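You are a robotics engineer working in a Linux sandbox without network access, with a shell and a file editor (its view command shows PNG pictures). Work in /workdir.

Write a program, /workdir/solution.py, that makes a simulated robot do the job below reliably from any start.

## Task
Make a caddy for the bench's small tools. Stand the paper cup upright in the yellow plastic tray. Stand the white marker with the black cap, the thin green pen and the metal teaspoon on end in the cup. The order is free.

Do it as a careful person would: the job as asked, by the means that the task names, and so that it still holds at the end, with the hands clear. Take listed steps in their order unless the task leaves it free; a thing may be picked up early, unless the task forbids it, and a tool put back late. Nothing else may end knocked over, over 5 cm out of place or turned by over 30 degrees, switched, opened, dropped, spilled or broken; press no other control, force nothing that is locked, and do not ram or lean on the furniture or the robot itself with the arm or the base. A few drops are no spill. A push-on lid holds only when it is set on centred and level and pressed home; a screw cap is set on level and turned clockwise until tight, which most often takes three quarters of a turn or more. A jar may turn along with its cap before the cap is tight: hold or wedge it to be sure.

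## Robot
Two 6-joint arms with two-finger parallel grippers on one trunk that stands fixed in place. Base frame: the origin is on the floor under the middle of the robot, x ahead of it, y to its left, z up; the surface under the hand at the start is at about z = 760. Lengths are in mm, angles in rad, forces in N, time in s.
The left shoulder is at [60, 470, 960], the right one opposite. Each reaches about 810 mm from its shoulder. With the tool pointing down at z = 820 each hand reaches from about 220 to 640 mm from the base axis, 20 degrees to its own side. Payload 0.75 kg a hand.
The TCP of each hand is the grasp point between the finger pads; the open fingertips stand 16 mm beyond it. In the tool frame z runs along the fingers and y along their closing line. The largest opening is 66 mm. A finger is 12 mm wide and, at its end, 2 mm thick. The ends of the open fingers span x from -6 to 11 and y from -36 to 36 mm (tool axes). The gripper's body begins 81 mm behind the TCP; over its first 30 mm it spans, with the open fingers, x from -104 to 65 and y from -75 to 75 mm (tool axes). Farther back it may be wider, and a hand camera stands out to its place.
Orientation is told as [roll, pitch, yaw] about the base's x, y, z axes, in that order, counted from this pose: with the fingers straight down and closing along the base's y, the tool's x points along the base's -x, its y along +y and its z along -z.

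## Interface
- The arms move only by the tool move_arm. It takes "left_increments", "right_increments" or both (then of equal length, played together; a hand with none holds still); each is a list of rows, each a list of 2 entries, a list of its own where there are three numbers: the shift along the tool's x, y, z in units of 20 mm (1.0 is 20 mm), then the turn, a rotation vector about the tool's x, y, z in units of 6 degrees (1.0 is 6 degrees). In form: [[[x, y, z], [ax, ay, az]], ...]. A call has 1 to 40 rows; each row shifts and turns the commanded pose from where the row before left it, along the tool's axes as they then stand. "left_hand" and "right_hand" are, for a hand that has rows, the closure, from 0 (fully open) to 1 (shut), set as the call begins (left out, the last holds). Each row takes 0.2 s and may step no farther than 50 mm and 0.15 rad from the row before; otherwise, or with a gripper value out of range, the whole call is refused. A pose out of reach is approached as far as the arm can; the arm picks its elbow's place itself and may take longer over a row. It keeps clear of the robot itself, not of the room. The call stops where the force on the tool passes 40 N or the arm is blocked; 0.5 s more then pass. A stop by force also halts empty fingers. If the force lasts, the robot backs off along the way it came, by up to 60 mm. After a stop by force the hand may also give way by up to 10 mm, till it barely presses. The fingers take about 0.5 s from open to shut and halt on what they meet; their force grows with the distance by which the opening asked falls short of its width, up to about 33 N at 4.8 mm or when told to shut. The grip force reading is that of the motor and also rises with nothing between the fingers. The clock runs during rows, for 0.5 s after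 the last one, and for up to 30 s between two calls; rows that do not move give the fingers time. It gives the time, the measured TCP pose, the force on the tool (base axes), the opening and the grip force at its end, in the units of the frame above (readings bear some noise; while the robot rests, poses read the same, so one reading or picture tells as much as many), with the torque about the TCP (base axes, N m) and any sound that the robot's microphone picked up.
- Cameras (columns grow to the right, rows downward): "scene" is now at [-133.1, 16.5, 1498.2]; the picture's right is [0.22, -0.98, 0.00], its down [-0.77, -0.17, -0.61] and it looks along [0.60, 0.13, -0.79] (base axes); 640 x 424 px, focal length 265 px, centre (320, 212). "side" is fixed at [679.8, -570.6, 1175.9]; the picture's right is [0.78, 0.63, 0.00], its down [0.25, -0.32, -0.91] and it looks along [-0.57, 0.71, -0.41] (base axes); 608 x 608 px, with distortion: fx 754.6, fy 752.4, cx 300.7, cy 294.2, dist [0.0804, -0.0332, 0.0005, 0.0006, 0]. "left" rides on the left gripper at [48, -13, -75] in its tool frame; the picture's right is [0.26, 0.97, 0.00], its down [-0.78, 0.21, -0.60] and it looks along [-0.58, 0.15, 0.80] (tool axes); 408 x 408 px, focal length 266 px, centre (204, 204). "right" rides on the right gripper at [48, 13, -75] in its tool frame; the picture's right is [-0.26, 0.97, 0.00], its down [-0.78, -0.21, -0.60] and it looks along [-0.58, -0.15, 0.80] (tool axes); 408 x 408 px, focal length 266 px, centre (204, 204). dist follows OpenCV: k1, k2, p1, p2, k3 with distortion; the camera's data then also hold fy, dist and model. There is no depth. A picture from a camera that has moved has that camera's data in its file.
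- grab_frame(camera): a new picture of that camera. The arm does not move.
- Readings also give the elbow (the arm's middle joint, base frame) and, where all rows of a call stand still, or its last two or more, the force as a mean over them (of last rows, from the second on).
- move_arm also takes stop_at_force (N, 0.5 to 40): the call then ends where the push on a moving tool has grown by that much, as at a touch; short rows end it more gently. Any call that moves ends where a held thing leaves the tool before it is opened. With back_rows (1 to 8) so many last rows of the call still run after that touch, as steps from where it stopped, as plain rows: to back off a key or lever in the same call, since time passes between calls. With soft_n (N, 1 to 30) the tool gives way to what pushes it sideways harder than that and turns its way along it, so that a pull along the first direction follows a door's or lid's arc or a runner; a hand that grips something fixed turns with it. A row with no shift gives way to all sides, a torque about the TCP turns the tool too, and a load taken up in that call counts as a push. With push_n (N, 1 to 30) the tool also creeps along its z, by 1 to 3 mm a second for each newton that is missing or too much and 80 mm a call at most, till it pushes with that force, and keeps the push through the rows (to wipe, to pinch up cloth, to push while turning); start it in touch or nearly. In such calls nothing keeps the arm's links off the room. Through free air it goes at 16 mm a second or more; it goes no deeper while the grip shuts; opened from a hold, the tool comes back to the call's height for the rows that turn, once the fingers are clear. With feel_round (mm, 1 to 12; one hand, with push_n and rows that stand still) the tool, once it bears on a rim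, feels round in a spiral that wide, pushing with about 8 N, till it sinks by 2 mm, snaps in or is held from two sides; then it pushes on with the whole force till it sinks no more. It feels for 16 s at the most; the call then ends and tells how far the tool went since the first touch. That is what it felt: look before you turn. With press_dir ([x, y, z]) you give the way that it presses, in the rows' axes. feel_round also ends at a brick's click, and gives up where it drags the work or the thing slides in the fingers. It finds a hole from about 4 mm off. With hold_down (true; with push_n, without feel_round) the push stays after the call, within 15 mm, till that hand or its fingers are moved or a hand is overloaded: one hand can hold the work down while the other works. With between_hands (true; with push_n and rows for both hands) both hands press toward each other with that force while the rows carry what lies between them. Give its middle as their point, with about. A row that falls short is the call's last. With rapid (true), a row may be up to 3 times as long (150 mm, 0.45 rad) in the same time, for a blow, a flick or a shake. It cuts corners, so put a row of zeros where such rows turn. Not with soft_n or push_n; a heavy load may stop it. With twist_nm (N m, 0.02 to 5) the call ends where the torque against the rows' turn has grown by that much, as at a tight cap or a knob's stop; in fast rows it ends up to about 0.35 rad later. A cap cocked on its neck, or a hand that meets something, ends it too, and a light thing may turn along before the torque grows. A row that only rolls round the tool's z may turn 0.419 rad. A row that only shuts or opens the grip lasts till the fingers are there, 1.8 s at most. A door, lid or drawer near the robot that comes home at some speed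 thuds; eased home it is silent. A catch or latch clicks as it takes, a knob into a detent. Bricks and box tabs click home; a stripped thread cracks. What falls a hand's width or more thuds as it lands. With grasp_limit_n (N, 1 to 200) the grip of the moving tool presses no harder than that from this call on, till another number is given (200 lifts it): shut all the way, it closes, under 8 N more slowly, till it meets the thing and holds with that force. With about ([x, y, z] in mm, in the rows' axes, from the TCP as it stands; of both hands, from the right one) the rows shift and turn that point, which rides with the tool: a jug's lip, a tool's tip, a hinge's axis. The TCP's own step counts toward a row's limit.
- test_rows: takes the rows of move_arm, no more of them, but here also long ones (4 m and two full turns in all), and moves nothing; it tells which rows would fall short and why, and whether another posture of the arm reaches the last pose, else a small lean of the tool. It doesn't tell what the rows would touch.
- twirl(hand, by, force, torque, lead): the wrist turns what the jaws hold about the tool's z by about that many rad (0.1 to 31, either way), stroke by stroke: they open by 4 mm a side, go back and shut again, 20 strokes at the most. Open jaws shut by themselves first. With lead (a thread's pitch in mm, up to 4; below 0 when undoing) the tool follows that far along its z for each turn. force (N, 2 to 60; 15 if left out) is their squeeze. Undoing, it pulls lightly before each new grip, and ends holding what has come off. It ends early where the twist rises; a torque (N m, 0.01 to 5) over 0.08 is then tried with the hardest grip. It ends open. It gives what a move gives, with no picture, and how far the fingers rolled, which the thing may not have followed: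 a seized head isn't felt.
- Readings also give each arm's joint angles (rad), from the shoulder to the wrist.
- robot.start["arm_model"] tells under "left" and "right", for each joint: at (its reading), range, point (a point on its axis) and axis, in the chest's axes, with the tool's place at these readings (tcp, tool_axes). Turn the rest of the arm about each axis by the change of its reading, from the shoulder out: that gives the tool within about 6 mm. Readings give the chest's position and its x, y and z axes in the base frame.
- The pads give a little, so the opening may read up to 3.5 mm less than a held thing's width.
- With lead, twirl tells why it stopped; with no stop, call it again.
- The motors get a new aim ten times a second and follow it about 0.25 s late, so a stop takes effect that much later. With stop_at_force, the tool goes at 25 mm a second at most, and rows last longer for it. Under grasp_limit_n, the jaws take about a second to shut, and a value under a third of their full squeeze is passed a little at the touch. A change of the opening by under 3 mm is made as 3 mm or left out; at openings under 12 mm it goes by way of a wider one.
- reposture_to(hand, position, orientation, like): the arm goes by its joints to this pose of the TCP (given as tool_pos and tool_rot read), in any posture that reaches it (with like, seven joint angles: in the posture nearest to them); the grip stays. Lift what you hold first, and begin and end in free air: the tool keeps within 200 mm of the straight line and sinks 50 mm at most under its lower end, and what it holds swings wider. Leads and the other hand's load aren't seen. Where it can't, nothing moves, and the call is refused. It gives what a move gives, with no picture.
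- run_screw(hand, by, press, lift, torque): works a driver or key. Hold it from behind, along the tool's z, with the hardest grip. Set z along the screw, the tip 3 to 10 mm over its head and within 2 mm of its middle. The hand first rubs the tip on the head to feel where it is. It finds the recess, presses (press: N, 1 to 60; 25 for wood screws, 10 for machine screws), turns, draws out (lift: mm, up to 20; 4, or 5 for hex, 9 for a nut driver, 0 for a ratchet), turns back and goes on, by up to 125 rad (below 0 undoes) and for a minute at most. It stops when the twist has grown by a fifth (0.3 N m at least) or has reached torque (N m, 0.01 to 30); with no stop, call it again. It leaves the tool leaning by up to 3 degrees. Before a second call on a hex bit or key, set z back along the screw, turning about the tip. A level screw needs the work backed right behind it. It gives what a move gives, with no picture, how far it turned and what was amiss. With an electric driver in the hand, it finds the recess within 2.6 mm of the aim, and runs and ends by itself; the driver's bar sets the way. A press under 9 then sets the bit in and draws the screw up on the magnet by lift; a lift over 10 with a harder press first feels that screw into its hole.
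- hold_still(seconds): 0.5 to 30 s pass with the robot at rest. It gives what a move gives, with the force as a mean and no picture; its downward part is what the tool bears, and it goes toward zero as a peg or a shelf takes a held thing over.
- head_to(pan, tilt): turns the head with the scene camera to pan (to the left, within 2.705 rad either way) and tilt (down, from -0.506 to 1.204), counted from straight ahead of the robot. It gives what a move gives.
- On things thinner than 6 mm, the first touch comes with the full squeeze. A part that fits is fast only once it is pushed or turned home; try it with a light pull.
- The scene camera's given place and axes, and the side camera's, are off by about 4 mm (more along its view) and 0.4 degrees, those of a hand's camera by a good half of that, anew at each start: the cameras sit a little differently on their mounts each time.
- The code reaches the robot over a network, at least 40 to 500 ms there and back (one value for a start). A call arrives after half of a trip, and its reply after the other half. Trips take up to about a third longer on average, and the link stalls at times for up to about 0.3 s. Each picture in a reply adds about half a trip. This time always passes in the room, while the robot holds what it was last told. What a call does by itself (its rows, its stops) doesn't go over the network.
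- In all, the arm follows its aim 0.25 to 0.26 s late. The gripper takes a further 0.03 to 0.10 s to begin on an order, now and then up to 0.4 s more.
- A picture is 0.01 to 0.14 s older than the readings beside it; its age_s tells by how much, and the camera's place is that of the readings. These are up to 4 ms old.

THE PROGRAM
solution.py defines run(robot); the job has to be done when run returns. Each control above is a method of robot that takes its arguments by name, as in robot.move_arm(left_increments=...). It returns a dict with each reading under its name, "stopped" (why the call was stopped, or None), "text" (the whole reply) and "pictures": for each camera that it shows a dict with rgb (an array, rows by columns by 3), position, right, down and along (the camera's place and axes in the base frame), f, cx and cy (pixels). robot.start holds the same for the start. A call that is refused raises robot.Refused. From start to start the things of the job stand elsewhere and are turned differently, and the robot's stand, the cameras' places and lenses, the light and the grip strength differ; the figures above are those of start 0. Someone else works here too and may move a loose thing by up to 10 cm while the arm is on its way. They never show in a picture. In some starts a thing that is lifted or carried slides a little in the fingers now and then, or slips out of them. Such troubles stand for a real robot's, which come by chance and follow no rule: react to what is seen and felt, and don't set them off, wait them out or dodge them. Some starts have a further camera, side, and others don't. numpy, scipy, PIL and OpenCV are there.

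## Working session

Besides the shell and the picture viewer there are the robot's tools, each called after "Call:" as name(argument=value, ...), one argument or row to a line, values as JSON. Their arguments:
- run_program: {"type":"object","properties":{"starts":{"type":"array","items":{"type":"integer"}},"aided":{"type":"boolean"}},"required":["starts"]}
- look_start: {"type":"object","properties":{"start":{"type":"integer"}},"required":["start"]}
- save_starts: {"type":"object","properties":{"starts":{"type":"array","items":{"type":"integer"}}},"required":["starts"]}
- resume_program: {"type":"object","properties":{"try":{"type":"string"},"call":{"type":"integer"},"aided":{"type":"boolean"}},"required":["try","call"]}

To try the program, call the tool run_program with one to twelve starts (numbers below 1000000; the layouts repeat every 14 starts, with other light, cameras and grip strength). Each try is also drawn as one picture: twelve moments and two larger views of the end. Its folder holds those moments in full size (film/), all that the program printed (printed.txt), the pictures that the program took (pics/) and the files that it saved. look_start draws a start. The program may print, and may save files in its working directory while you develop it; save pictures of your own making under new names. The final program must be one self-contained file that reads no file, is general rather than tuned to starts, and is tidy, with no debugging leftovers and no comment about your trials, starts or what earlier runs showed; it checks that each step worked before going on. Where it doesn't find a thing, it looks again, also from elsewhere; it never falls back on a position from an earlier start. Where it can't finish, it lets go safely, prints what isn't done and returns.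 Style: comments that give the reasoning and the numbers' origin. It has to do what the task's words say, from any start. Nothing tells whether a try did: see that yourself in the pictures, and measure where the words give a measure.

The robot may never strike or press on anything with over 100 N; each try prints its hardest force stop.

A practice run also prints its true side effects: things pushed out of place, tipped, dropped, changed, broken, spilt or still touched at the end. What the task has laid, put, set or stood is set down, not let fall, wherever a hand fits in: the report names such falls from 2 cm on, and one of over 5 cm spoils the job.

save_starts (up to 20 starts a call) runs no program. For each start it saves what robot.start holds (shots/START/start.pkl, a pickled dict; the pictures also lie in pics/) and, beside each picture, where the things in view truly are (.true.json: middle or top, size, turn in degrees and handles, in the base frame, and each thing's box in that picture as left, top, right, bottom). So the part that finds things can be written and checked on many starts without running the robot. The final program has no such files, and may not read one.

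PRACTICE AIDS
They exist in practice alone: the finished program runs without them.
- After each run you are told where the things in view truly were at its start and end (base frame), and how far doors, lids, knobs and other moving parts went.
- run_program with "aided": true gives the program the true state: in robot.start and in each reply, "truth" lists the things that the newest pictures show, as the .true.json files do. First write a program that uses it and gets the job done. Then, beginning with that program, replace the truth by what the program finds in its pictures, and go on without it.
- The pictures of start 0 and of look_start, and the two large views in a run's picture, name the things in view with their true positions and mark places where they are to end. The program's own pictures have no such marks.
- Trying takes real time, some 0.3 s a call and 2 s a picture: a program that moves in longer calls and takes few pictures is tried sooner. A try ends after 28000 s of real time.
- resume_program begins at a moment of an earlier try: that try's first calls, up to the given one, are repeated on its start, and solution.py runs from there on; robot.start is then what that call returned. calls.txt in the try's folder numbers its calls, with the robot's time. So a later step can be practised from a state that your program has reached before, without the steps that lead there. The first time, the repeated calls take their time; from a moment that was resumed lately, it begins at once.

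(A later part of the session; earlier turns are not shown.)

```bash
cd /workdir; cat src/55_calib.py src/60_plan.py
```

```text
# ---------------------------------------------------------------------------- calibration
# The hands lie some degrees from where they are read, as if each joint's zero were off. The
# arms' offsets, the cameras' seats and the things' places are fitted together, so that each
# thing appears in each picture where it should.

# How far off each may be. An arm: its joints (rad), its camera's place (mm) and turn (rad).
ARM_SPREAD = np.r_[np.radians([1, 0.7, 0.7, 3, 2, 3]), [2.5] * 3, [np.radians(0.25)] * 3]
HEAD_SPREAD = np.r_[[5.0] * 3, [np.radians(0.4)] * 3]
THING_SPREAD = np.array([30, 30, 0.2])


def sightings(views, things, search):
    """For each thing in each view: the view, the thing's number and its marks' pixels."""
    found = []
    for view, (number, thing) in itertools.product(views, enumerate(things)):
        if np.isfinite(view.read(thing.marks(), GREY)).mean() < 0.7:
            continue
        if search and view.owner:
            seen = find_resting(thing.kind, [view], thing.middle, 50, 1)[0]
            if thing.kind is TRAY:
                seen.way = seen.way * np.sign(seen.way @ thing.way)
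        else:
            seen = refit(thing, [view], 2.5)
        if seen.score > 0.7 * thing.kind.least and seen.way @ thing.way > 0.95:
            found.append((view, number, view.project(seen.marks())[0]))
    return found


def calibrate(arms, head, views, things):
    """Fit the arms, the head's view and the things; returns each arm's count of good sightings."""
    spread = np.r_[np.tile(ARM_SPREAD, 2), HEAD_SPREAD, np.tile(THING_SPREAD, len(things))]
    given_head = head.place, head.axes
    given_things = [(thing.middle, thing.way) for thing in things]

    def misses(x):
        """Adopt these values, in units of their spread; gives each sighting's miss in pixels."""
        *of_arms, of_head, of_things = np.split(x * spread, [12, 24, 30])
        for arm, part in zip(arms, of_arms):
            place, axes = arm.given_mount
            arm.offsets, arm.mount = part[:6], (place + part[6:9], spin(part[9:]) @ axes)
        head.place, head.axes = given_head[0] + of_head[:3], spin(of_head[3:]) @ given_head[1]
        for view in views:
            view.update_pose()
        for thing, (middle, way), part in zip(things, given_things, of_things.reshape(-1, 3)):
            thing.middle, thing.way = middle + part * [1, 1, 0], turn(2, part[2]) @ way
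        marks = [thing.marks() for thing in things]
        return np.array([(view.project(marks[number])[0] - pixels).ravel()
                         for view, number, pixels in seen])

    x = np.zeros(len(spread))
    # Each round measures anew from the better poses. In its Gauss-Newton steps, wrong
    # sightings lose their say as the tolerance (pixels) narrows.
    for search, tolerances in ((True, [20, 10, 5, 3]), (True, [5, 3, 2]), (False, [2, 1.5, 1]),
                               (False, [1, 1])):
        seen = sightings([head] + views, things, search)
        for tolerance in tolerances if seen else []:
            miss = misses(x)
            slope = np.array([(misses(x + 1e-3 * e) - miss).ravel() for e in np.eye(len(x))]) / 1e-3
            weight = np.repeat(0.5 / (tolerance ** 2 + (miss ** 2).mean(1)), miss.shape[1])
            x -= np.linalg.solve(slope * weight @ slope.T + np.eye(len(x)),
                                 slope * weight @ miss.ravel() + x)
        miss = misses(x)
    good = [view.owner for (view, _, _), row in zip(seen, miss) if abs(row).mean() < 1.2]
    return [good.count(arm) for arm in arms]


# ---------------------------------------------------------------------------- room to move

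# With the elbow straighter than this (rad), the joints' friction alone reads as 30 to 40 N on
# the tool, and may stop the arm.
BENT_ELBOW = 1.1


class World:
    """What is known to be on the bench."""

    def __init__(self):
        self.things = {}
        self.eye = None  # the head camera's place
        self.yard = None  # the lines round the part of the bench that is the job's

    def mark_out(self, arms):
        corners = [arm.shoulder for arm in arms] + [thing.middle for thing in self.things.values()]
        self.yard = ConvexHull(np.array(corners)[:, :2]).equations
        self.centre = self.things[TRAY].middle

    def roof(self, points):
        """How high unknown things may stand at the points.

        Low ones (dishes, a sponge) may be anywhere; tall ones stand back from the work.
        """
        outside = (points[..., :2] @ self.yard[:, :2].T + self.yard[:, 2]).max(-1)
        return BENCH + np.clip(1.5 * (outside - 130), 0, 300) + 35

    def gap(self, points, radii=0.0, skip=()):
        """The least distance from these balls (the last axis but one) to anything but the bench."""
        gaps = [thing.distance(points) for kind, thing in self.things.items() if kind not in skip]
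        gaps.append(np.maximum(points[..., 0] - STAND_FRONT, points[..., 2] - STAND_TOP))
        return (np.min(gaps, 0) - radii).min(-1)

    def hand_gap(self, arm, q, opening, skip=()):
        """The room round an arm in these postures; the fingers may touch the bench and skip."""
        middles, radii = arm_balls(arm, q)
        fingers = finger_places(*arm.forward(q), opening)
        over_clutter = (middles[..., 2] - radii - self.roof(middles)).min(-1)
        return np.minimum.reduce([self.gap(middles, radii), over_clutter,
                                  self.gap(fingers, skip=skip)])

    def load_gap(self, load, pos, rot):
        """The room round a held thing (load, in tool axes), should it swing by 15 degrees."""
        middles, radii = load.balls()
        radii = radii + 0.26 * norm(middles - FINGERTIP)
        middles = pos[..., None, :] + middles @ inverse(rot)
        return np.minimum(self.gap(middles, radii, (load.kind,)),
                          (middles[..., 2] - radii).min(-1) - BENCH - 35)

    def route(self, arm, goal, load=None):
        """Postures that lead to a goal through free air, lifted at the shoulder if need be."""
        start, options = arm.joints, []
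        for lift in (0, 0.06, 0.12, 0.2, 0.3, 0.45):
            raised = np.array([start, start, goal, goal]) - np.outer([0, 1, 1, 0], np.eye(6)[1]) * lift
            legs = list(zip(raised, raised[1:])) if lift else [(start, goal)]
            q = np.vstack([start] + [arm.sweep(*leg, 10) for leg in legs])
            pos, rot = arm.forward(q)
            lowest = finger_places(pos, rot, arm.opening)[..., 2].min(-1)
            gap = self.hand_gap(arm, q, arm.opening, (load.kind,) if load else ())
            if load:
                gap = np.minimum(gap, self.load_gap(load, pos, rot))
            gap = np.minimum(gap, lowest - BENCH - 35)
            # Near its two ends a route can have no more room than they have.
            steps = np.arange(len(q))
            wanted = np.minimum(np.minimum(gap[0] - 3 + 2 * steps, gap[-1] - 3 + 2 * steps[::-1]), 22)
            options.append(((gap - wanted).min(), legs))
            if options[-1][0] >= 0:
                break
        shortfall, legs = max(options, key=lambda option: option[0])
        if shortfall < -15:
            raise Trouble(f"no free way for the {arm.side} arm")
        return np.vstack([arm.sweep(*leg) for leg in legs])


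def finger_places(pos, rot, opening):
    points = np.vstack([finger_points(opening, side, 11) for side in BOTH])
    return pos[..., None, :] + points @ inverse(rot)


def travel(q, start):
    """The cost of going from posture to posture: the wrist's joints carry least."""
    return np.nan_to_num(abs(q - start)) @ np.array([1.5, 1.5, 1.5, 0.7, 0.7, 0.5])


def strain(arm, q):
    """The cost of postures near the end of the arm's range; infinite past it."""
    room = arm.leeway(q)
    cost = 12 * np.maximum(0.25 - room, 0) + 14 * np.maximum(BENT_ELBOW - q[..., 2], 0)
    return np.where(room > 0.03, cost, np.inf)


def tightness(gap, least, enough):
    """The cost of a narrow gap: 1 for each mm short of enough, infinite under least."""
    return np.where(gap >= least, np.maximum(enough - gap, 0), np.inf)


def cheapest(cost, count):
    """The places of the lowest finite costs."""
    order = np.argsort(np.nan_to_num(cost, nan=np.inf))[:count]
    return order[np.isfinite(cost[order])]


def axes_of(first, second):
    """Rotation matrices with these first two columns."""
    first, second = np.broadcast_arrays(first, second)
    return np.stack([first, second, np.cross(first, second)], -1)


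# ---------------------------------------------------------------------------- where to look from

@functools.cache
def finger_window(arm):
    """A view of the hand camera, and each pixel's distance from the open fingers or the border."""
    view = View(arm.robot.start["pictures"][arm.side], [], arm)
    pos, rot = arm.forward(view.motors + arm.offsets)
    fingers = sum(view.outline(pos + finger_points(FULL_OPENING, side, 3) @ rot.T) for side in BOTH)
    return view, ndimage.distance_transform_edt(np.pad(fingers[1:-1, 1:-1] == 0, 1))


def vantages(world, arm, points, distances, tilts, skip=()):
    """Postures from which the hand camera shows the points, and a cost for each.

    The camera looks down at their middle, which appears over or between the fingers.
    """
    distance, tilt, side, roll, row = grid(distances, np.radians(tilts), np.arange(8) * np.pi / 4,
                                           np.arange(12) * np.pi / 6, [-0.5, -0.3, -0.1])
    back = heading(side) * np.sin(tilt)[:, None] + UP * np.cos(tilt)[:, None]
    place = points.mean(0) + back * distance[:, None]
    right = unit(np.cross(np.cross(back, heading(roll)), back))
    axes = axes_of(right, np.cross(right, back)) @ turn(0, np.arctan(row))
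    rot = axes @ arm.mount[1].T
    q = arm.solve(place - apply(rot, arm.mount[0]), rot)
    cost = strain(arm, q) + 4 * tilt
    keep = np.isfinite(cost) & ((tilt > 0) | (side == 0))
    q, cost, place, axes = q[keep], cost[keep], place[keep], axes[keep]
    local = (points - place[:, None]) @ axes
    view, window = finger_window(arm)
    pixels = local[..., :2] / local[..., 2:] * view.focal + view.middle
    margin = ndimage.map_coordinates(window, [pixels[..., 1], pixels[..., 0]], order=0)
    sight = points[:, None] + np.linspace(0.08, 0.6, 10)[:, None] * (place[:, None] - points)[..., None, :]
    shown = ramp(margin, 0, 20) * (world.gap(sight, 6, (TRAY, *RODS, *skip)) > 0)
    cost += 30 * (1 - shown.mean(1))
    return q, cost


def free_vantage(world, arm, q, cost):
    """The cheapest of these postures that has room round it, or None."""
    best = cheapest(cost, 150)
    cost = cost[best] + tightness(world.hand_gap(arm, q[best], FULL_OPENING), 15, 25)
    return q[best[cost.argmin()]] if np.isfinite(cost).any() else None


# ---------------------------------------------------------------------------- the cup's plan

PINCH_DEPTH = 18.0  # of the fingertips under the rim
PINCH_OPENING = 36.0
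CUP_LIFT = TRAY_HEIGHT + 15


class Plan:
    """How to take a thing: the arm, its posture there, the opening and the way in."""

    def __init__(self, cost, arm, q, opening, way_in):
        self.cost, self.arm, self.q, self.opening, self.way_in = cost, arm, q, opening, way_in


def cup_settings(world, arm, q, load):
    """Postures that set the held cup upright in the tray, and their costs."""
    spots = tray_spots(world)
    pos, rot = arm.forward(q)
    cup = load.moved(pos, rot)
    axis = np.cross(cup.way, UP)
    rot = spin(unit(axis) * np.arctan2(norm(axis), cup.way[2])) @ rot
    spot, twist = grid(np.arange(len(spots)), np.radians(np.arange(-120, 121, 15)))
    rots = turn(2, twist) @ rot
    places = spots[spot, :3] + UP * CUP_HEIGHT / 2 - apply(rots, load.middle)
    down = arm.solve(places, rots)
    # The cup goes there upright along a straight line, so all of that has to be in reach.
    share = np.linspace(0, 1, 9)[:, None]
    line = arm.solve(pos + share[..., None] * (places - pos) + UP * CUP_LIFT,
                     turn(2, share * twist) @ rot)
    jumps = abs(np.diff(line, axis=0)).max((0, 2))
    cost = (spots[spot, 3] + strain(arm, down) + strain(arm, line).max(0) + travel(down, q)
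            + np.where(jumps < 0.6, 0, np.inf))
    return down, cost


def cup_plans(world, arm):
    """Ways to take the upright cup by its wall, one finger inside, and set it on a spot.

    It is wider than the fingers open. They lie flat on the sloping wall, so it hangs upright.
    """
    cup = world.things[CUP]
    side, flip, pitch = grid(np.arange(24) * np.pi / 12, BOTH, np.radians([-40, -20, 0, 20, 40]))
    out = heading(side)
    down, normal = -unit(UP + CUP_TAPER * out), unit(out - CUP_TAPER * UP) * flip[:, None]
    rot = axes_of(np.cross(normal, down), normal) @ turn(1, pitch)
    pos = cup.at(CUP_HEIGHT / 2) + out * (CUP_RIM - 1) + down * PINCH_DEPTH - apply(rot, FINGERTIP)
    way_in = down * (PINCH_DEPTH + 30)
    q = arm.solve(pos, rot)
    cost = (strain(arm, q) + strain(arm, arm.solve(pos - way_in, rot)) + 5 * abs(pitch)
            + 0.5 * travel(q, arm.joints))
    plans = []
    for k in cheapest(cost, 40):
        total = (cost[k] + cup_settings(world, arm, q[k], cup.seen_from(pos[k], rot[k]))[1].min()
                 + tightness(world.hand_gap(arm, q[k], PINCH_OPENING, (CUP,)), 5, 15))
        plans.append(Plan(total, arm, q[k], PINCH_OPENING, way_in[k]))
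    return plans


def tray_spots(world):
    """Places (x, y, z, cost) for the cup's foot in the tray: its middle, or near it."""
    tray = world.things[TRAY]
    along = np.array([0, -12, 12, -24, 24])
    return np.c_[tray.at(along) + UP * (TRAY_FLOOR - TRAY_HEIGHT / 2), abs(along) / 6]


# ---------------------------------------------------------------------------- a rod's plan

GRIP_INSET = {MARKER: 15.0, PEN: 20.0, SPOON: 16.0}  # from the end that will be on top
FOOT_GAP = 5.0  # between a rod's foot and the cup's floor as it is let go


def cup_slots(world, kind):
    """Lines along which a rod can go into the cup past those in it: feet, ways, entries, costs."""
    cup = world.things[CUP]
    draws = np.random.default_rng(0).uniform(-1, 1, (2500, 2, 3)) * [1, 1, 0]
    draws = draws[(norm(draws) < 1).all(1)]
    feet = cup.at(CUP_FLOOR + FOOT_GAP - CUP_HEIGHT / 2) + draws[:, 0] * 17
    ways = unit(feet - cup.at(CUP_HEIGHT / 2) - draws[:, 1] * 32)
    # The spoon's bowl is too wide to pass the rim where its handle will be; it comes in steeper.
    entries = unit(ways - UP * (kind is SPOON))
    entries *= (CUP_HEIGHT + 45) / entries[:, 2:]
    middles, radii = Thing(kind, np.zeros(3), UP).balls()
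    points = feet[:, None] - ways[:, None] * (kind.length / 2 - middles[:, 2:])
    gap = np.min([world.gap(points + share * entries[:, None], radii, (kind,))
                  for share in np.linspace(0, 1, 10)], 0)
    # Let go, a rod leans on toward the rim; the shorter that way, the softer it comes to rest.
    cost = tightness(gap, -8, 9) + 3 * (1 - norm(draws[:, 1]))
    best = cheapest(cost, 60)
    return feet[best], ways[best], entries[best], cost[best]


def rod_setting(world, arm, q, load, slots):
    """The best way to stand a held rod in a slot: its cost, and the postures above and in it."""
    feet, ways, entries, costs = slots
    foot, way = foot_of(load)
    slot, twist = grid(np.arange(len(feet)), np.arange(24) * np.pi / 12)
    across = unit(np.cross(ways[slot], heading(twist)))
    rot = axes_of(ways[slot], across) @ axes_of(way, np.array([0, 1.0, 0])).T
    pos = feet[slot] - apply(rot, foot)
    share = np.linspace(0, 1, 4)[:, None, None]
    line = arm.solve(pos + share * entries[slot], rot)
    cost = (costs[slot] + strain(arm, line).max(0) + travel(line[-1], q) + travel(line[0], line[-1])
            + 3 * np.arccos(-rot[:, 2, 2]))
    # Over the cup, the head has to see the rod past the hand, and from the side of its swing.
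    side_on = abs((unit(world.eye - pos - entries[slot]) * rot[:, :, 1]).sum(1))
    cost += 50 * np.maximum(0.5 - side_on, 0)
    best = cheapest(cost, 40)
    opening = 2 * max(load.kind.radii[:2]) + RELEASE_GAP
    cost = cost[best] + 0.5 * tightness(
        world.hand_gap(arm, line[:2, best], opening, (load.kind,)).min(0, initial=99), 0, 10)
    if not np.isfinite(cost).any():
        return np.inf, None, None
    return cost.min(), line[-1, best[cost.argmin()]], line[0, best[cost.argmin()]]


RELEASE_GAP = 12.0


def rod_grasps(world, arm, rod, views):
    """Ways to take a lying rod near one end, the fingertips reaching the bench.

    The spoon is taken by its handle. Tilting the tool along the rod spares tilt over the cup.
    """
    end, flip, tilt, spare = grid([-1] if rod.kind is SPOON else BOTH, BOTH,
                                  np.radians([0, 15, 30, 45]), [14, 26])
    way = -end[:, None] * rod.way
    down = unit(way * way[:, 2:] - UP)
    z = down * np.cos(tilt)[:, None] + way * np.sin(tilt)[:, None]
    y = np.cross(down, way) * flip[:, None]
    rot = axes_of(np.cross(y, z), y)
    # A tilted fingertip, 10 mm wide, meets the bench with a corner.
    depth = (rod.kind.height - 5 * np.sin(tilt)) / np.cos(tilt)
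    pos = (rod.at(end * (rod.kind.length / 2 - GRIP_INSET[rod.kind])) + z * depth[:, None]
           - apply(rot, FINGERTIP))
    opening = 2 * max(rod.kind.radii[:2]) + spare
    line = arm.solve(pos + np.linspace(0, HOVER, 4)[:, None, None] * UP, rot)
    cost = (strain(arm, line).max(0) + 0.5 * travel(line[0], arm.joints) + 4 * tilt
            + (26 - spare) / 8)
    plans = []
    for k in cheapest(cost, 99):
        gap = world.hand_gap(arm, line[:, k], opening[k], (rod.kind,)).min()
        # Low things that are no part of the job show as edges and colour under the fingers.
        under = finger_places(pos[k], rot[k], opening[k] + 12)
        under = under[under[:, 2] < BENCH + 35]
        clutter = pooled(views, lambda view: np.array([under, under]), np.array([[EDGE], [COLOUR]]), 0)
        plans.append(Plan(cost[k] + 0.7 * tightness(gap, 0, 14) + 10 * clutter.mean(), arm,
                          line[0, k], opening[k], -UP * HOVER))
    return [plan for plan in plans if np.isfinite(plan.cost)]


HOVER = 55.0


def rod_plans(world, arm, rod, views, slots):
    """The grasps, each with the cost of standing the rod in the cup from there."""
    plans = rod_grasps(world, arm, rod, views)
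    for plan in plans:
        load = rod.seen_from(*arm.forward(plan.q))
        plan.cost += rod_setting(world, arm, plan.q, load, slots)[0]
    return plans
```

```bash
cd /workdir; cat src/70_job.py; cat dev/harness.py
```

```text
# ---------------------------------------------------------------------------- the job

SURVEY_VIEWS = 8
ATTEMPTS = 7  # at each thing


def landmarks(thing):
    """The points that a picture of a thing has to show."""
    if thing.kind is CUP:
        return np.vstack([thing.at(CUP_HEIGHT / 2) + 50 * heading(np.arange(8) * np.pi / 4),
                          thing.middle])
    if thing.kind is TRAY:
        x, y, z = grid(BOTH * TRAY_HALF[0], BOTH * TRAY_HALF[1], [TRAY_HEIGHT / 2])
        return thing.middle + np.c_[x, y, z] @ turn(2, bearing(thing.way)).T
    return thing.at(np.linspace(-80, 80, 5))


class Job:
    def __init__(self, robot):
        self.robot = robot
        self.arms = [Arm(robot, side) for side in ("left", "right")]
        self.calibrated = []  # the arms that may be used
        self.world = World()
        self.things = self.world.things
        self.lost = {}  # where things that are missing were last known to be
        self.done = []  # the kinds of thing that were seen to be where they belong
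        self.views = []  # the latest pictures of the bench
        self.head_seat = np.zeros(3), np.eye(3)  # the head camera's error, in its own axes
        self.bare_view = None  # the head's view with the arms parked
        self.cup_seen_by = None
        self.working = None  # the arm that is out of its parking place
        self.clear = None  # its last posture in free air
        self.grasps = []  # the plans that were tried, the latest last
        self.load = None  # what it holds, in tool axes

    # -- moving and looking

    def view(self, arm=None):
        camera = arm.side if arm else "scene"
        view = View(self.robot.grab_frame(camera=camera)["pictures"][camera], self.arms, arm)
        if not arm:
            shift, swing = self.head_seat
            view.place, view.axes = view.place + view.axes @ shift, view.axes @ swing
        return view

    def park(self):
        if self.working:
            self.go(self.working, self.working.parked)
            self.working = self.clear = None

    def go(self, arm, q):
        """Take an arm to a posture; one arm is out at a time, so they cannot meet."""
        if self.working is not arm:
            self.park()
        self.working, self.clear = arm, None
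        for last in (False, False, True):
            path = self.world.route(arm, q, self.load)
            try:
                arm.follow(path)
                break
            except Trouble:
                # Only a stop that a stretched arm's own friction explains is worth going on from.
                if last or arm.joints[2] > BENT_ELBOW or self.dropped():
                    raise
        self.clear = q

    def look(self, arm, points, distances=(190, 230, 280), tilts=(0, 10, 20, 32), near=None,
             apart=(), skip=()):
        """A picture of the points from above, taken near a posture or apart from other views."""
        q, cost = vantages(self.world, arm, points, distances, tilts, skip)
        places = arm.camera_pose(q)[0]
        cost += (norm(places - points.mean(0)) / 40
                 + travel(q, arm.joints if near is None else near))
        for view in apart:
            cost += 0.2 * np.maximum(120 - norm((places - view.place)[:, :2]), 0)
        q = free_vantage(self.world, arm, q, cost)
        if q is None:
            raise Trouble(f"the {arm.side} hand cannot look at {np.round(points.mean(0))}")
        self.go(arm, q)
        if arm.opening < FULL_OPENING - 4:
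            arm.grip(FULL_OPENING)
        return self.view(arm)

    # -- getting to know the bench

    def get_bearings(self):
        for arm in self.arms:
            arm.resync()
            drawn_in = arm.posture(arm.joints[0], 330, arm.shoulder[2] + 80, arm.pose[1])
            arm.follow(np.vstack([arm.sweep(arm.joints, drawn_in), arm.sweep(drawn_in, arm.parked)]))
        self.bare_view = head = self.overview()
        self.world.eye = head.place
        self.views = [view for arm in self.arms for view in self.survey(arm)]
        place, axes = head.place, head.axes
        counts = calibrate(self.arms, head, self.views, list(self.things.values()))
        self.head_seat = (head.place - place) @ axes, axes.T @ head.axes
        self.calibrated = [arm for arm, count in zip(self.arms, counts) if count >= 5]
        self.take_stock(self.views)
        return counts

    def overview(self):
        """Find the things roughly with the head, turning it if the tray is not in view."""
        pan, tilt = self.robot.start["head pan, tilt"]
        for turned in (0, 0.6, -0.6):
            if turned:
                self.robot.head_to(pan=pan + turned, tilt=tilt)
            view = self.view()
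            tray = find_resting(TRAY, [view], 550 * heading(pan + turned), 480)[0]
            if tray.score > 0.4 * TRAY.least:
                self.things[TRAY] = tray
                self.take_stock([view])
                return view
        raise Trouble("the yellow tray is nowhere to be seen")

    def take_stock(self, views):
        """Note each thing that the views show well enough to have a closer look."""
        for kind in (CUP, PEN, MARKER, SPOON):
            found = self.best_fit(kind, views, self.things[TRAY].middle, 420)
            if found.score > 0.8 * kind.least:
                self.things[kind] = found
        self.world.mark_out(self.arms)

    def best_fit(self, kind, views, middle, half):
        """A thing's likeliest place in a square, but for those that are another rod's."""
        others = [rod for rod in self.things.values() if kind in RODS and rod.kind in RODS
                  and rod.kind is not kind and rod.score > rod.kind.least]
        for thing in find_resting(kind, views, middle, half, 6):
            taken = any(np.median(rod.distance(thing.balls()[0])) < 4 for rod in others)
            if thing.middle[0] > STAND_FRONT and not taken:
                return thing
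        return Thing(kind, middle, UP)

    def survey(self, arm):
        """Pictures of the things from postures as unlike as can be, for the calibration."""
        options = []
        for thing in self.things.values():
            q, cost = vantages(self.world, arm, thing.middle[None], [270, 340], [0, 15, 30], (CUP,))
            q = q[cost < 5][::3]
            # Until the calibration is done, a hand may be 30 mm from where it is read.
            lowest = finger_places(*arm.forward(q), FULL_OPENING)[..., 2].min(-1)
            options.append(q[(lowest > BENCH + CUP_HEIGHT + 45)
                             & (self.world.hand_gap(arm, q, FULL_OPENING) > 45)])
        chosen = []
        for q in itertools.islice(itertools.cycle([q for q in options if len(q)]), SURVEY_VIEWS):
            unlike = [norm((q - other) * [2, 2, 2, 1, 1.5, 0.4]) for other in chosen]
            chosen.append(q[np.min(unlike or [-travel(q, arm.joints)], 0).argmax()])
        views = []
        while chosen:
            self.go(arm, chosen.pop(travel(np.array(chosen), arm.joints).argmin()))
            views.append(self.view(arm))
        return views

    # -- keeping track of the things

    def lose(self, kind):
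        self.lost[kind] = at_height(self.things.pop(kind).middle, BENCH)
        return Trouble(f"the {kind.name} is not where it was expected")

    def locate(self, kind, arm, near=None):
        """Look at a resting thing closely, following it if it has been moved."""
        for _ in range(3):
            known = self.things[kind]
            self.views = [self.look(arm, landmarks(known), near=near, skip=(kind,))]
            self.things[kind] = seen = self.best_fit(kind, self.views, known.middle, 140)
            if seen.score < 0.5 * kind.least:
                self.things[kind] = known
                raise self.lose(kind)
            if norm((seen.middle - known.middle)[:2]) < 25:
                break
        # What has fallen or been pushed may lie on something, which one view cannot tell.
        if kind in RODS and (kind in self.lost or seen.score < 1.15 * kind.least):
            self.views.append(self.look(arm, landmarks(seen), apart=self.views))
            propped = find_propped(seen, self.views)
            seen.score = max(propped.score, refit(seen, self.views).score)
            if propped.at(BOTH * kind.length / 2)[:, 2].max() > BENCH + kind.height + 8:
                self.things[kind] = seen = propped
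        if seen.score < 0.85 * kind.least:
            raise self.lose(kind)

    def search(self, kind):
        """Look for a thing where it was lost, where the head suggests, and then all round."""
        last = self.lost.setdefault(kind, at_height(self.world.centre, BENCH))
        self.park()
        hint = self.best_fit(kind, [self.view()], last, 420)
        spots = level_grid(last, 450, 150, BENCH).reshape(-1, 3)
        spots = spots[np.argsort(norm(spots - last))]
        spots = spots[(spots[:, 0] > STAND_FRONT + 30) & (self.world.roof(spots) < BENCH + 80)]
        for spot in [hint.middle] * int(hint.score > 0.7 * kind.least) + list(spots):
            for arm in sorted(self.calibrated, key=lambda arm: norm(arm.shoulder - spot)):
                try:
                    patch = spot + 70 * heading(np.arange(6) * np.pi / 3)
                    view = self.look(arm, patch, (280, 330), skip=(CUP,))
                except Trouble:
                    continue
                self.things[kind] = self.best_fit(kind, [view], spot, 180)
                if self.things[kind].score > 0.6 * kind.least:
                    with contextlib.suppress(Trouble):
                        return self.locate(kind, arm)
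                self.things.pop(kind, None)
                break
        raise NotFound(f"the {kind.name} cannot be found")

    def confirm(self, kind, view):
        """Make sure that nobody has moved a thing while the hand was on its way."""
        known = self.things[kind]
        seen = refit(known, [view])
        if seen.score < 0.5 * kind.least or norm(seen.middle - known.middle) > 10:
            raise Trouble(f"the {kind.name} has been moved")
        return seen

    def inspect_cup(self, arm):
        """Look at the cup from three sides; note whether it is in the tray, and what is in it."""
        rods = [self.things[kind] for kind in (MARKER, PEN, SPOON) if kind in self.things]
        cup = self.things[CUP]
        rods = [rod for rod in rods if abs(rod.way[2]) > 0.7]
        views = []
        for _ in range(3 if rods else 2):
            rim = cup.at(CUP_HEIGHT / 2 + 10) + 58 * heading(np.arange(8) * np.pi / 4)
            views.append(self.look(arm, rim, (190, 230), (15, 25, 35), apart=views, skip=(CUP,)))
        self.cup_seen_by = arm
        self.things[CUP] = cup = refit(cup, views, 8)
        if cup.score < 0.7 * CUP.least:
            self.done = []
            raise self.lose(CUP)
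        for rod in rods:
            self.things[rod.kind] = rod = find_in_cup(rod, views, cup)
            for view in views:
                view.hide(*rod.balls())
        for view in views:
            view.hide(*cup.balls())
        self.things[TRAY] = tray = refit(self.things[TRAY], views)

    # -- taking and letting go

    def plan(self, kind, arms):
        if kind is CUP:
            plans = [plan for arm in arms for plan in cup_plans(self.world, arm)]
        else:
            slots = cup_slots(self.world, kind)
            plans = [plan for arm in arms
                     for plan in rod_plans(self.world, arm, self.things[kind], self.views, slots)]
        for plan, tried in itertools.product(plans, self.grasps):
            plan.cost += 2 * (plan.arm is tried.arm and travel(plan.q, tried.q) < 0.3)
        plan = min(plans, key=lambda plan: plan.cost, default=None)
        if plan is None or not np.isfinite(plan.cost):
            raise Trouble(f"there is no way to take the {kind.name} to its place")
        return plan

    def reach_for(self, kind):
        """Bring a hand over a thing. That hand's own camera has measured it and its goal."""
        for needed in {TRAY, kind} - set(self.things):
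            self.search(needed)
        plan = self.plan(kind, self.calibrated)
        arm = plan.arm
        if kind is CUP:
            self.locate(TRAY, arm)
        elif self.cup_seen_by is not arm:
            self.inspect_cup(arm)
        self.locate(kind, arm, plan.q)
        plan = self.plan(kind, [arm])
        pos, rot = arm.forward(plan.q)
        self.go(arm, arm.solve(pos - plan.way_in, rot))
        arm.grip(plan.opening)
        self.confirm(kind, self.view(arm))
        self.grasps.append(plan)
        return arm, pos, rot

    def dropped(self):
        """Fingers that are shut on nothing read 0; on the cup's wall they read 2 mm or more."""
        return self.load is not None and self.working.opening < 1

    def check_grip(self):
        if self.dropped():
            raise Trouble(f"the {self.load.kind.name} is not in the hand")

    def let_go(self, arm, opening):
        self.things[self.load.kind] = self.load.moved(*arm.pose)
        self.load = None
        arm.grip(opening)

    def back_off(self):
        """After trouble: get the hand into free air, and put back what it still holds."""
        arm = self.working
        if self.dropped():
            kind = self.load.kind
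            self.let_go(arm, self.grasps[-1].opening)
            self.lose(kind)
        if self.clear is not None:
            if not self.load and arm.opening < self.grasps[-1].opening - 4 if self.grasps else False:
                arm.grip(self.grasps[-1].opening)
            arm.slide(*arm.forward(self.clear), step=8)
        if self.load:
            plan = self.grasps[-1]
            pos, rot = arm.forward(plan.q)
            self.go(arm, arm.solve(pos - plan.way_in, rot))
            arm.slide(pos + 3 * UP, rot, step=6)
            self.let_go(arm, plan.opening)
            arm.slide(pos - plan.way_in, rot)

    # -- the cup

    def move_cup(self):
        arm, pos, rot = self.reach_for(CUP)
        arm.slide(pos, rot, step=8)
        arm.settle(self.grasps[-1].q)
        self.view(arm)
        self.load = self.things[CUP].seen_from(*arm.pose)
        arm.grip(0, force=10)
        self.check_grip()
        down, cost = cup_settings(self.world, arm, arm.joints, self.load)
        goal, goal_rot = arm.forward(down[cost.argmin()])
        self.clear = None
        arm.slide(pos + UP * CUP_LIFT, rot, step=8)
        arm.slide(goal + UP * (CUP_LIFT - TRAY_FLOOR), goal_rot)
        self.clear = arm.joints
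        self.check_grip()
        self.view(arm)
        self.view()
        arm.slide(goal + UP * 6, goal_rot, step=8)
        arm.slide(goal, goal_rot, step=3)
        self.let_go(arm, 20)
        self.things[CUP] = Thing(CUP, at_height(self.things[CUP].middle, BENCH + TRAY_FLOOR + CUP.height), UP)
        arm.slide(goal + UP * (PINCH_DEPTH + 30), goal_rot, step=8)
        self.inspect_cup(arm)
        self.done.append(CUP)

    # -- the rods

    def touch_bench(self, arm, pos, rot):
        """Lower the fingertips by 2 mm steps until they stall; that presses with under 10 N."""
        arm.slide(pos + 13 * UP, rot, step=8)
        arm.settle(arm.solve(pos + 13 * UP, rot))
        arm.slide(pos + 5 * UP, rot, step=4, learn=False)
        arm.nudge(-2 * UP)
        expected = arm.pose[0][2]
        while expected > pos[2] - 8 and arm.pose[0][2] < expected + 2.2:
            arm.nudge(-2 * UP)
            expected = min(expected, arm.pose[0][2] + 2) - 2

    def measure_load(self, arm, before):
        return find_held(self.load, *arm.pose, self.view(), [before, self.bare_view])

    def stand_rod(self, kind):
        arm, pos, rot = self.reach_for(kind)
        if (pos + rot @ FINGERTIP)[2] < BENCH + 4:
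            self.touch_bench(arm, pos, rot)
        else:
            arm.slide(pos, rot, step=6)
            arm.settle(self.grasps[-1].q)
        self.view(arm)
        now, now_rot = arm.pose
        self.load = self.things[kind].seen_from(at_height(now, pos[2]), now_rot)
        self.load.middle[1], self.load.way = 0, unit(self.load.way * [1, 0, 1])
        arm.grip(0, force=200)
        self.check_grip()
        arm.slide(now + UP * HOVER, rot, step=8)
        self.check_grip()
        before = self.view()
        slots = cup_slots(self.world, kind)
        for _ in range(3):
            cost, above, inside = rod_setting(self.world, arm, arm.joints, self.load, slots)
            if above is None:
                raise Trouble(f"the {kind.name} is held so that it cannot be stood in the cup")
            self.go(arm, above)
            arm.settle(above, foot_of(self.load)[0], 2.5)
            self.check_grip()
            seen = self.measure_load(arm, before)
            if seen.score < 0.3 or norm(foot_of(seen)[0] - foot_of(self.load)[0]) < 12:
                break
            self.load = seen
        arm.slide(*arm.forward(inside), step=7)
        self.let_go(arm, arm.opening + RELEASE_GAP)
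        pos, rot = arm.pose
        arm.slide(pos - 25 * rot[:, 2] + 15 * UP, rot, step=8)
        arm.slide(pos - 30 * rot[:, 2] + 50 * UP, rot)
        self.inspect_cup(arm)
        self.done.append(kind)

    def work(self):
        attempts = dict.fromkeys((CUP, *RODS), ATTEMPTS)
        while True:
            waiting = [kind for kind in (RODS if CUP in self.done else [CUP])
                       if kind not in self.done and attempts[kind] > 0]
            if not waiting:
                return
            kind = waiting[0]
            attempts[kind] -= 1
            try:
                self.move_cup() if kind is CUP else self.stand_rod(kind)
            except Trouble as trouble:
                print(trouble)
                if isinstance(trouble, NotFound):
                    attempts[kind] = 0
                self.back_off()


def run(robot):
    job = Job(robot)
    job.get_bearings()
    job.work()
    job.park()


# ======================================================================== dev harness
import pickle, time, traceback
EV = []
def _things(t):
    t = t['things'] if isinstance(t, dict) else t or []
    return {x['name']: x for x in t if 'centre' in x and x['name'] in ('paper cup', 'marker pen', 'pen', 'teaspoon', 'tray for opened packs')}
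class Rec:
    Refused = None
    def __init__(s, r): s.r, s.start, s.Refused, s.n = r, r.start, r.Refused, 0
    def __getattr__(s, name):
        def call(**k):
            out = getattr(s.r, name)(**k); s.n += 1
            EV.append(dict(type=name, n=s.n, args={a: (len(b) if a.endswith('increments') else b) for a, b in k.items()},
                           r={a: b for a, b in out.items() if a not in ('pictures', 'truth', 'text')}, text=out.get('text') if out.get('stopped') or 'sound' in (out.get('text') or '') else None,
                           truth=_things(out.get('truth')), pic=next(iter((out.get('pictures') or {}).values()), None)))
            return out
        return call
def _state(job):
    return dict(things={k.name: (t.middle.copy(), np.array(t.way), float(t.score)) for k, t in job.things.items()},
                cal={a.side: (a.offsets.copy(), a.mount) for a in job.arms}, done=[k.name for k in job.done], head=job.head_seat, load=job.load and (job.load.kind.name, job.load.middle.copy(), job.load.way.copy()))
def _wrap(name, f):
    def g(self, *a, **k):
        tag = name + ' ' + ' '.join(getattr(x, 'name', None) or getattr(x, 'side', '') for x in a if hasattr(x, 'name') or hasattr(x, 'side'))
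        EV.append(dict(type='in', tag=tag, state=_state(self)))
        try: out = f(self, *a, **k)
        except Trouble as e:
            EV.append(dict(type='trouble', tag=tag, msg=str(e), state=_state(self))); raise
        EV.append(dict(type='out', tag=tag, state=_state(self), ret=dict(out.__dict__, arm=out.arm.side) if isinstance(out, Plan) else (out.middle.copy(), out.way.copy(), out.score) if isinstance(out, Thing) else out if isinstance(out, (bool, np.bool_, float, int)) or name == 'get_bearings' else None))
        return out
    return g
for _n, _f in list(vars(Job).items()):
    if callable(_f) and _n not in ('__init__', 'view', 'go', 'best_fit', 'look', 'park', 'dropped', 'lose'): setattr(Job, _n, _wrap(_n, _f))
_run = run
def run(robot):
    t0 = time.process_time()
    try: _run(Rec(robot))
    except Exception: print(traceback.format_exc()[-(60 if 'Trouble' in traceback.format_exc()[-200:] else 700):])
    finally:
        pickle.dump(dict(start=robot.start, ev=EV), open('log.pkl', 'wb')); print('cpu', round(time.process_time() - t0))
```

```bash
cd /workdir; cat dev/ev.py dev/rp.py; ls runs | tail -20
```

```text
"""ev.py RUN [from] [to]: timeline of a recorded try"""
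import sys,pickle,glob,numpy as np
np.set_printoptions(precision=0,suppress=True,linewidth=200)
TN={'yellow tray':'tray for opened packs','paper cup':'paper cup','marker':'marker pen','pen':'pen','teaspoon':'teaspoon'}
def path(r): return r if r.startswith('/') else sorted(glob.glob(f'/workdir/runs/{r}*' if '_' not in r else f'/workdir/runs/{r.split("_")[0]}_start{r.split("_")[1]}'))[0]
def load(r): return pickle.load(open(path(r)+'/log.pkl','rb'))
def I(v): return '('+','.join(str(int(round(x))) for x in v)+')'
if __name__=='__main__':
    D=load(sys.argv[1]); lo=int(sys.argv[2]) if len(sys.argv)>2 else 0; hi=int(sys.argv[3]) if len(sys.argv)>3 else 9999
    last={}; est={}; n=0
    for e in D['ev']:
        n=e.get('n',n); show=lo<=n<=hi
        if 'n' in e:
            ch=[]
            for k,t in e['truth'].items():
                v=np.r_[t['centre'],t['tilt']]
                if k not in last or abs(v-last[k]).max()>1.5:
                    if k in last: ch.append(f"{k[:6]}->{I(t['centre'])} y{t['yaw']:.0f} t{t['tilt']}")
                    last[k]=v
            if not show: continue
            if e['type']=='grab_frame':
                if ch or '-p' in sys.argv: print(n,'PIC',e['args']['camera'],*ch)
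                continue
            s='left' if 'left_increments' in e['args'] or e['args'].get('hand')=='left' else 'right'; r=e['r']
            if '-v' in sys.argv or ch or e['text'] or s+'_hand' in e['args']: print(n,s[0],f"t{r['t']:.0f}",I(r[s+'_tool_pos']),f"op {r[s+'_opening']} F{r[s+'_finger_force']}",*ch,[l for l in (e['text'] or '').split('\n') if 'sound' in l or 'stop' in l] or '')
        else:
            ch=[]
            for k,(m,w,sc) in e['state']['things'].items():
                if k not in est or abs(est[k]-m).max()>0.01:
                    est[k]=m; ch.append(f"{k[:6]} {I(m)} e{I(m-last[TN[k]][:3]) if TN[k] in last else ''} t{np.degrees(np.arcsin(min(1,abs(w[2])))):.0f} s{sc:.2f};")
            if not show: continue
            if e['type']=='trouble': print('   TROUBLE',e['tag'],e['msg'],*ch)
            elif e['type']=='in':
                if e['tag'].split()[0] in('stand_rod','move_cup') or ch: print('  >>',e['tag'],*ch)
            elif ch or e['ret'] is not None: print('  <<',e['tag'],*ch,f"cost {e['ret']['cost']:.1f} {e['ret']['arm']} op {e['ret']['opening']}" if isinstance(e['ret'],dict) else f"{I(e['ret'][0])} s{e['ret'][2]:.2f}" if isinstance(e['ret'],tuple) and len(e['ret'])==3 else e['ret'] if e['ret'] is not None else '')
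"""replay helpers: rebuild Views from a recorded try"""
from viz import *
import ev as EVM
class Try:
    def __init__(s,r):
        s.D=EVM.load(r); s.rb=Rb(); s.rb.start=s.D['start']; s.A={k:Arm(s.rb,k) for k in('left','right')}; s.ev=s.D['ev']
        s.cal=[e for e in s.ev if 'state' in e][-1]['state']['cal']
        s.pics=[e['n'] for e in s.ev if e.get('pic')]
    def calibrated(s):
        for k,a in s.A.items(): a.offsets,a.mount=s.cal[k]
        return s
    def upto(s,n):
        s.truth={}; s.state=None
        for e in s.ev:
            if e.get('n',0)>n: break
            if 'state' in e: s.state=e['state']
            if 'n' in e:
                s.truth.update(e['truth']); s.last=e
                if 'left_tool_pos' in e['r']:
                    for a in s.A.values(): a.reading=e['r']
    def view(s,n):
        s.upto(n); e=s.last; v=View(e['pic'],list(s.A.values()),s.A.get(e['args']['camera']))
        h=[e for e in s.ev if 'state' in e][-1]['state'].get('head')
        if h and not v.owner: v.place,v.axes=v.place+v.axes@h[0],v.axes@h[1]
        return v
    def thing(s,kind):
        m,w,sc=s.state['things'][kind.name]; return Thing(kind,m,w,sc)
    def true(s,kind):
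        t=s.truth[NAME[kind]]; return Thing(kind,np.array(t['centre']),UP if kind is CUP else heading(np.radians(t['yaw']+90*(kind is TRAY))))
    def survey(s):
        out=[];on=0
        for e in s.ev:
            if e.get('tag','').startswith('survey'): on=e['type']=='in'
            if on and e.get('pic'): out.append(e['n'])
        return out
if __name__=='__main__':
    t=Try(sys.argv[1]).calibrated(); N=t.survey() if sys.argv[2]=='s' else [n for n in t.pics if int(sys.argv[2])<=n<=int(sys.argv[3])]
    ims=[]
    for n in N:
        v=t.view(n); im=np.clip(v.rgb*1.25,0,255).astype(np.uint8)
        if '-d' in sys.argv:
            nxt=[e for e in t.ev[[id(x) for x in t.ev].index(id(t.last)):] if 'state' in e][0]; t.state=nxt['state']
            for k in NAME:
                if k.name in t.state['things']: draw(im,v,t.thing(k))
        if im.shape[1]>408: im=im[:408,116:524].copy()
        ims.append(label(im,str(n)))
    sheet(ims,min(len(ims),5 if len(ims)>8 else 4))
    print({k:(np.degrees(o).round(1),(m[0]-t.A[k].given_mount[0]).round(1)) for k,(o,m) in t.cal.items()})
007_start5
007_start6
007_start7
007_start8
007_start9
008_start1
009_start1
009_start2
010_start1
010_start2
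011_start10
011_start13
011_start3
011_start4
011_start5
011_start6
011_start7
011_start8
012_start3
012_start7
```

```bash
cd /workdir/dev; python ev.py 012_3 | grep -v 'plan' | cut -c1-190
```

```text
  >> take_stock  yellow (392,165,778) e(1,4,0) t0 s0.27;
  << take_stock  paper  (435,-60,816) e(2,2,0) t90 s0.35; pen (354,415,765) e(5,4,0) t0 s0.53; teaspo (356,-8,767) e(3,3,0) t0 s0.52; 
  >> take_stock  yellow (397,154,778) e(6,-7,0) t0 s0.27; paper  (436,-68,816) e(3,-6,0) t90 s0.35; pen (363,404,765) e(14,-7,0) t0 s0.53; teaspo (357,-15,767) e(4,-4,0) t0 s0.52;
  << take_stock  paper  (437,-68,816) e(4,-6,0) t90 s0.59; pen (363,404,765) e(14,-7,0) t0 s0.88; teaspo (357,-15,767) e(4,-4,0) t0 s0.60; marker (480,415,769) e(12,-9,0) t0 s0.39; 
  << get_bearings  [16, 14]
  >> move_cup 
  << locate yellow tray left yellow (400,155,778) e(9,-6,0) t0 s0.48; 
  << locate paper cup left paper  (437,-66,816) e(4,-4,0) t90 s0.74; 
49 l t140 (451,14,904) op 36.0 F0.1 
  << confirm paper cup (439,-68,816) s0.72
53 l t147 (450,8,858) op 6.5 F17.1 paper ->(422,-55,818) y-113 t5 
54 l t149 (446,6,904) op 6.5 F17.3 paper ->(419,-55,866) y-113 t4 
55 l t156 (351,174,918) op 6.1 F16.5 paper ->(387,154,869) y-21 t6 
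58 l t158 (352,174,880) op 6.1 F15.9 paper ->(388,153,829) y-21 t6 
59 l t160 (353,175,873) op 6.1 F16.2 paper ->(388,155,823) y-21 t6 
60 l t161 (353,175,872) op 20.1 F0.1 paper ->(388,159,822) y-16 t3 
  << let_go left paper  (400,155,819) e(12,-4,-3) t90 s0.74; 
61 l t163 (352,174,922) op 20.1 F0.1 paper ->(390,161,820) y-16 t0 
  >> inspect_cup left paper  (400,155,820) e(10,-6,0) t90 s0.00;
63 l t167 (369,137,980) op 65.6 F0.0 
  << inspect_cup left yellow (397,154,778) e(6,-7,0) t0 s0.53; paper  (396,156,820) e(6,-5,0) t90 s0.67; 
  >> stand_rod teaspoon
  << inspect_cup right yellow (395,154,778) e(4,-7,0) t0 s0.48; paper  (395,154,820) e(5,-7,0) t90 s0.71; 
  << locate teaspoon right teaspo (357,-14,767) e(4,-3,0) t0 s0.76; 
75 r t199 (350,-66,834) op 35.0 F0.1 
  << confirm teaspoon (359,-15,767) s0.65
86 r t213 (349,-62,779) op 1.7 F28.5 teaspo->(352,-9,771) y92 t92 
87 r t215 (352,-64,837) op 1.7 F27.6 teaspo->(355,-11,828) y92 t92 
89 r t223 (336,145,1056) op 1.7 F28.4 teaspo->(341,157,1000) y1 t107 
  << measure_load right (-58,0,25) s1.08
91 r t229 (359,147,902) op 1.7 F27.5 teaspo->(364,158,846) y0 t108 
92 r t230 (359,147,902) op 13.6 F0.2 teaspo->(363,158,836) y0 t109 
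  << let_go right teaspo (375,156,843) e(12,-2,7) t75 s0.76; 
93 r t232 (362,123,919) op 13.6 F0.0 teaspo->(362,153,836) y11 t110 
96 r t238 (355,96,970) op 66.0 F0.1 
  << inspect_cup right yellow (394,154,778) e(3,-7,0) t0 s0.50; paper  (394,155,820) e(4,-6,0) t90 s0.62; teaspo (371,146,835) e(9,-7,-1) t70 s0.22; 
  >> stand_rod marker
  << inspect_cup left yellow (400,156,778) e(9,-5,0) t0 s0.52; paper  (399,155,820) e(9,-6,0) t90 s0.56; teaspo (365,154,837) e(3,1,1) t78 s0.55; 
  << locate marker left marker (481,416,769) e(13,-8,0) t0 s0.66; 
114 l t285 (422,399,832) op 44.5 F0.0 
  << confirm marker (479,415,769) s0.51
124 l t297 (421,407,775) op 19.0 F28.8 marker->(468,426,770) y-147 t3 
125 l t299 (420,402,828) op 19.0 F28.0 marker->(469,424,824) y-147 t2 
127 l t305 (387,124,1069) op 19.0 F28.3 marker->(383,122,997) y-126 t80 
  << measure_load left (61,0,25) s1.08
129 l t311 (404,147,914) op 19.0 F27.7 marker->(394,149,838) y-125 t80 
130 l t312 (404,146,914) op 30.9 F0.0 marker->(387,142,835) y-129 t73 
  << let_go left marker (400,140,838) e(13,-2,3) t80 s0.66; 
131 l t314 (407,170,938) op 30.9 F0.0 marker->(383,144,835) y-141 t74 
134 l t323 (405,210,988) op 66.0 F0.0 
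  << inspect_cup left yellow (400,155,778) e(9,-6,0) t0 s0.52; paper  (399,155,820) e(9,-6,0) t90 s0.51; teaspo (364,155,838) e(2,2,2) t79 s0.44; marker (396,142,833) e(13,-2,-2) t71 s0.63; 
  >> stand_rod pen
  << locate pen left pen (361,407,765) e(12,-4,0) t0 s0.97; 
143 l t342 (324,379,834) op 36.0 F0.1 
  << confirm pen (368,409,765) s0.88
145 l t344 (326,383,793) op 36.0 F0.0 pen->(294,372,764) y-119 t54 
151 l t351 (325,382,780) op 36.0 F0.0 pen->(292,373,764) y-118 t54 
154 l t355 (324,384,780) op 0.0 F20.6 
   TROUBLE check_grip  the pen is not in the hand
   TROUBLE stand_rod pen the pen is not in the hand
155 l t357 (328,381,780) op 35.4 F0.1 
  << let_go left pen (361,408,765) e(69,35,1) t0 s0.97; 
  >> stand_rod pen
160 l t368 (302,390,963) op 66.0 F0.1 
  >> locate pen left pen (305,369,765) e(13,-4,1) t0 s0.93;
  << locate pen left pen (305,367,765) e(13,-6,1) t0 s0.97; 
  << locate pen left pen (305,368,765) e(13,-5,1) t0 s0.96; 
171 l t387 (324,418,837) op 36.0 F0.0 
  << confirm pen (306,369,765) s0.74
181 l t398 (320,420,781) op 26.9 F0.0 pen->(289,375,764) y-118 t54 ['stops so far: 1, the hardest at 51 N', 'stopped in row 1 (left hand): the force on the tool passed its limit at 51 N (the
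   TROUBLE stand_rod pen the left arm stopped:  the force on the tool passed its limit at 51 N 
185 l t406 (325,419,788) op 36.0 F0.0 
  << let_go left pen (308,368,771) e(19,-7,7) t0 s0.96; 
  >> stand_rod pen
188 l t411 (303,371,883) op 66.0 F0.0 
  << locate pen left pen (303,369,765) e(14,-6,1) t0 s0.95; 
193 l t421 (315,415,840) op 36.0 F0.1 
  << confirm pen (300,367,765) s0.77
202 l t432 (316,415,783) op 11.2 F27.7 
203 l t434 (314,414,837) op 11.2 F28.1 pen->(289,374,818) y-116 t56 
205 l t442 (389,212,1068) op 11.2 F28.4 pen->(377,191,999) y-38 t88 
  << measure_load left (-35,0,21) s1.07
208 l t446 (435,194,1054) op 11.2 F28.2 pen->(416,175,987) y-172 t97 
  << measure_load left (-34,0,20) s1.19
211 l t453 (427,193,909) op 10.9 F27.2 pen->(400,175,839) y-174 t97 
212 l t454 (426,193,905) op 22.8 F0.0 pen->(402,175,839) y-173 t99 
  << let_go left pen (411,168,852) e(9,-7,13) t82 s1.07; 
213 l t456 (425,217,925) op 22.8 F0.0 pen->(402,186,838) y-135 t103 
216 l t462 (401,211,987) op 66.0 F0.0 
  << inspect_cup left yellow (399,155,778) e(8,-6,0) t0 s0.56; paper  (399,155,820) e(9,-6,0) t90 s0.48; teaspo (369,156,838) e(7,3,2) t82 s0.45; marker (397,142,831) e(14,-2,-4) t67 s0.67; 
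```

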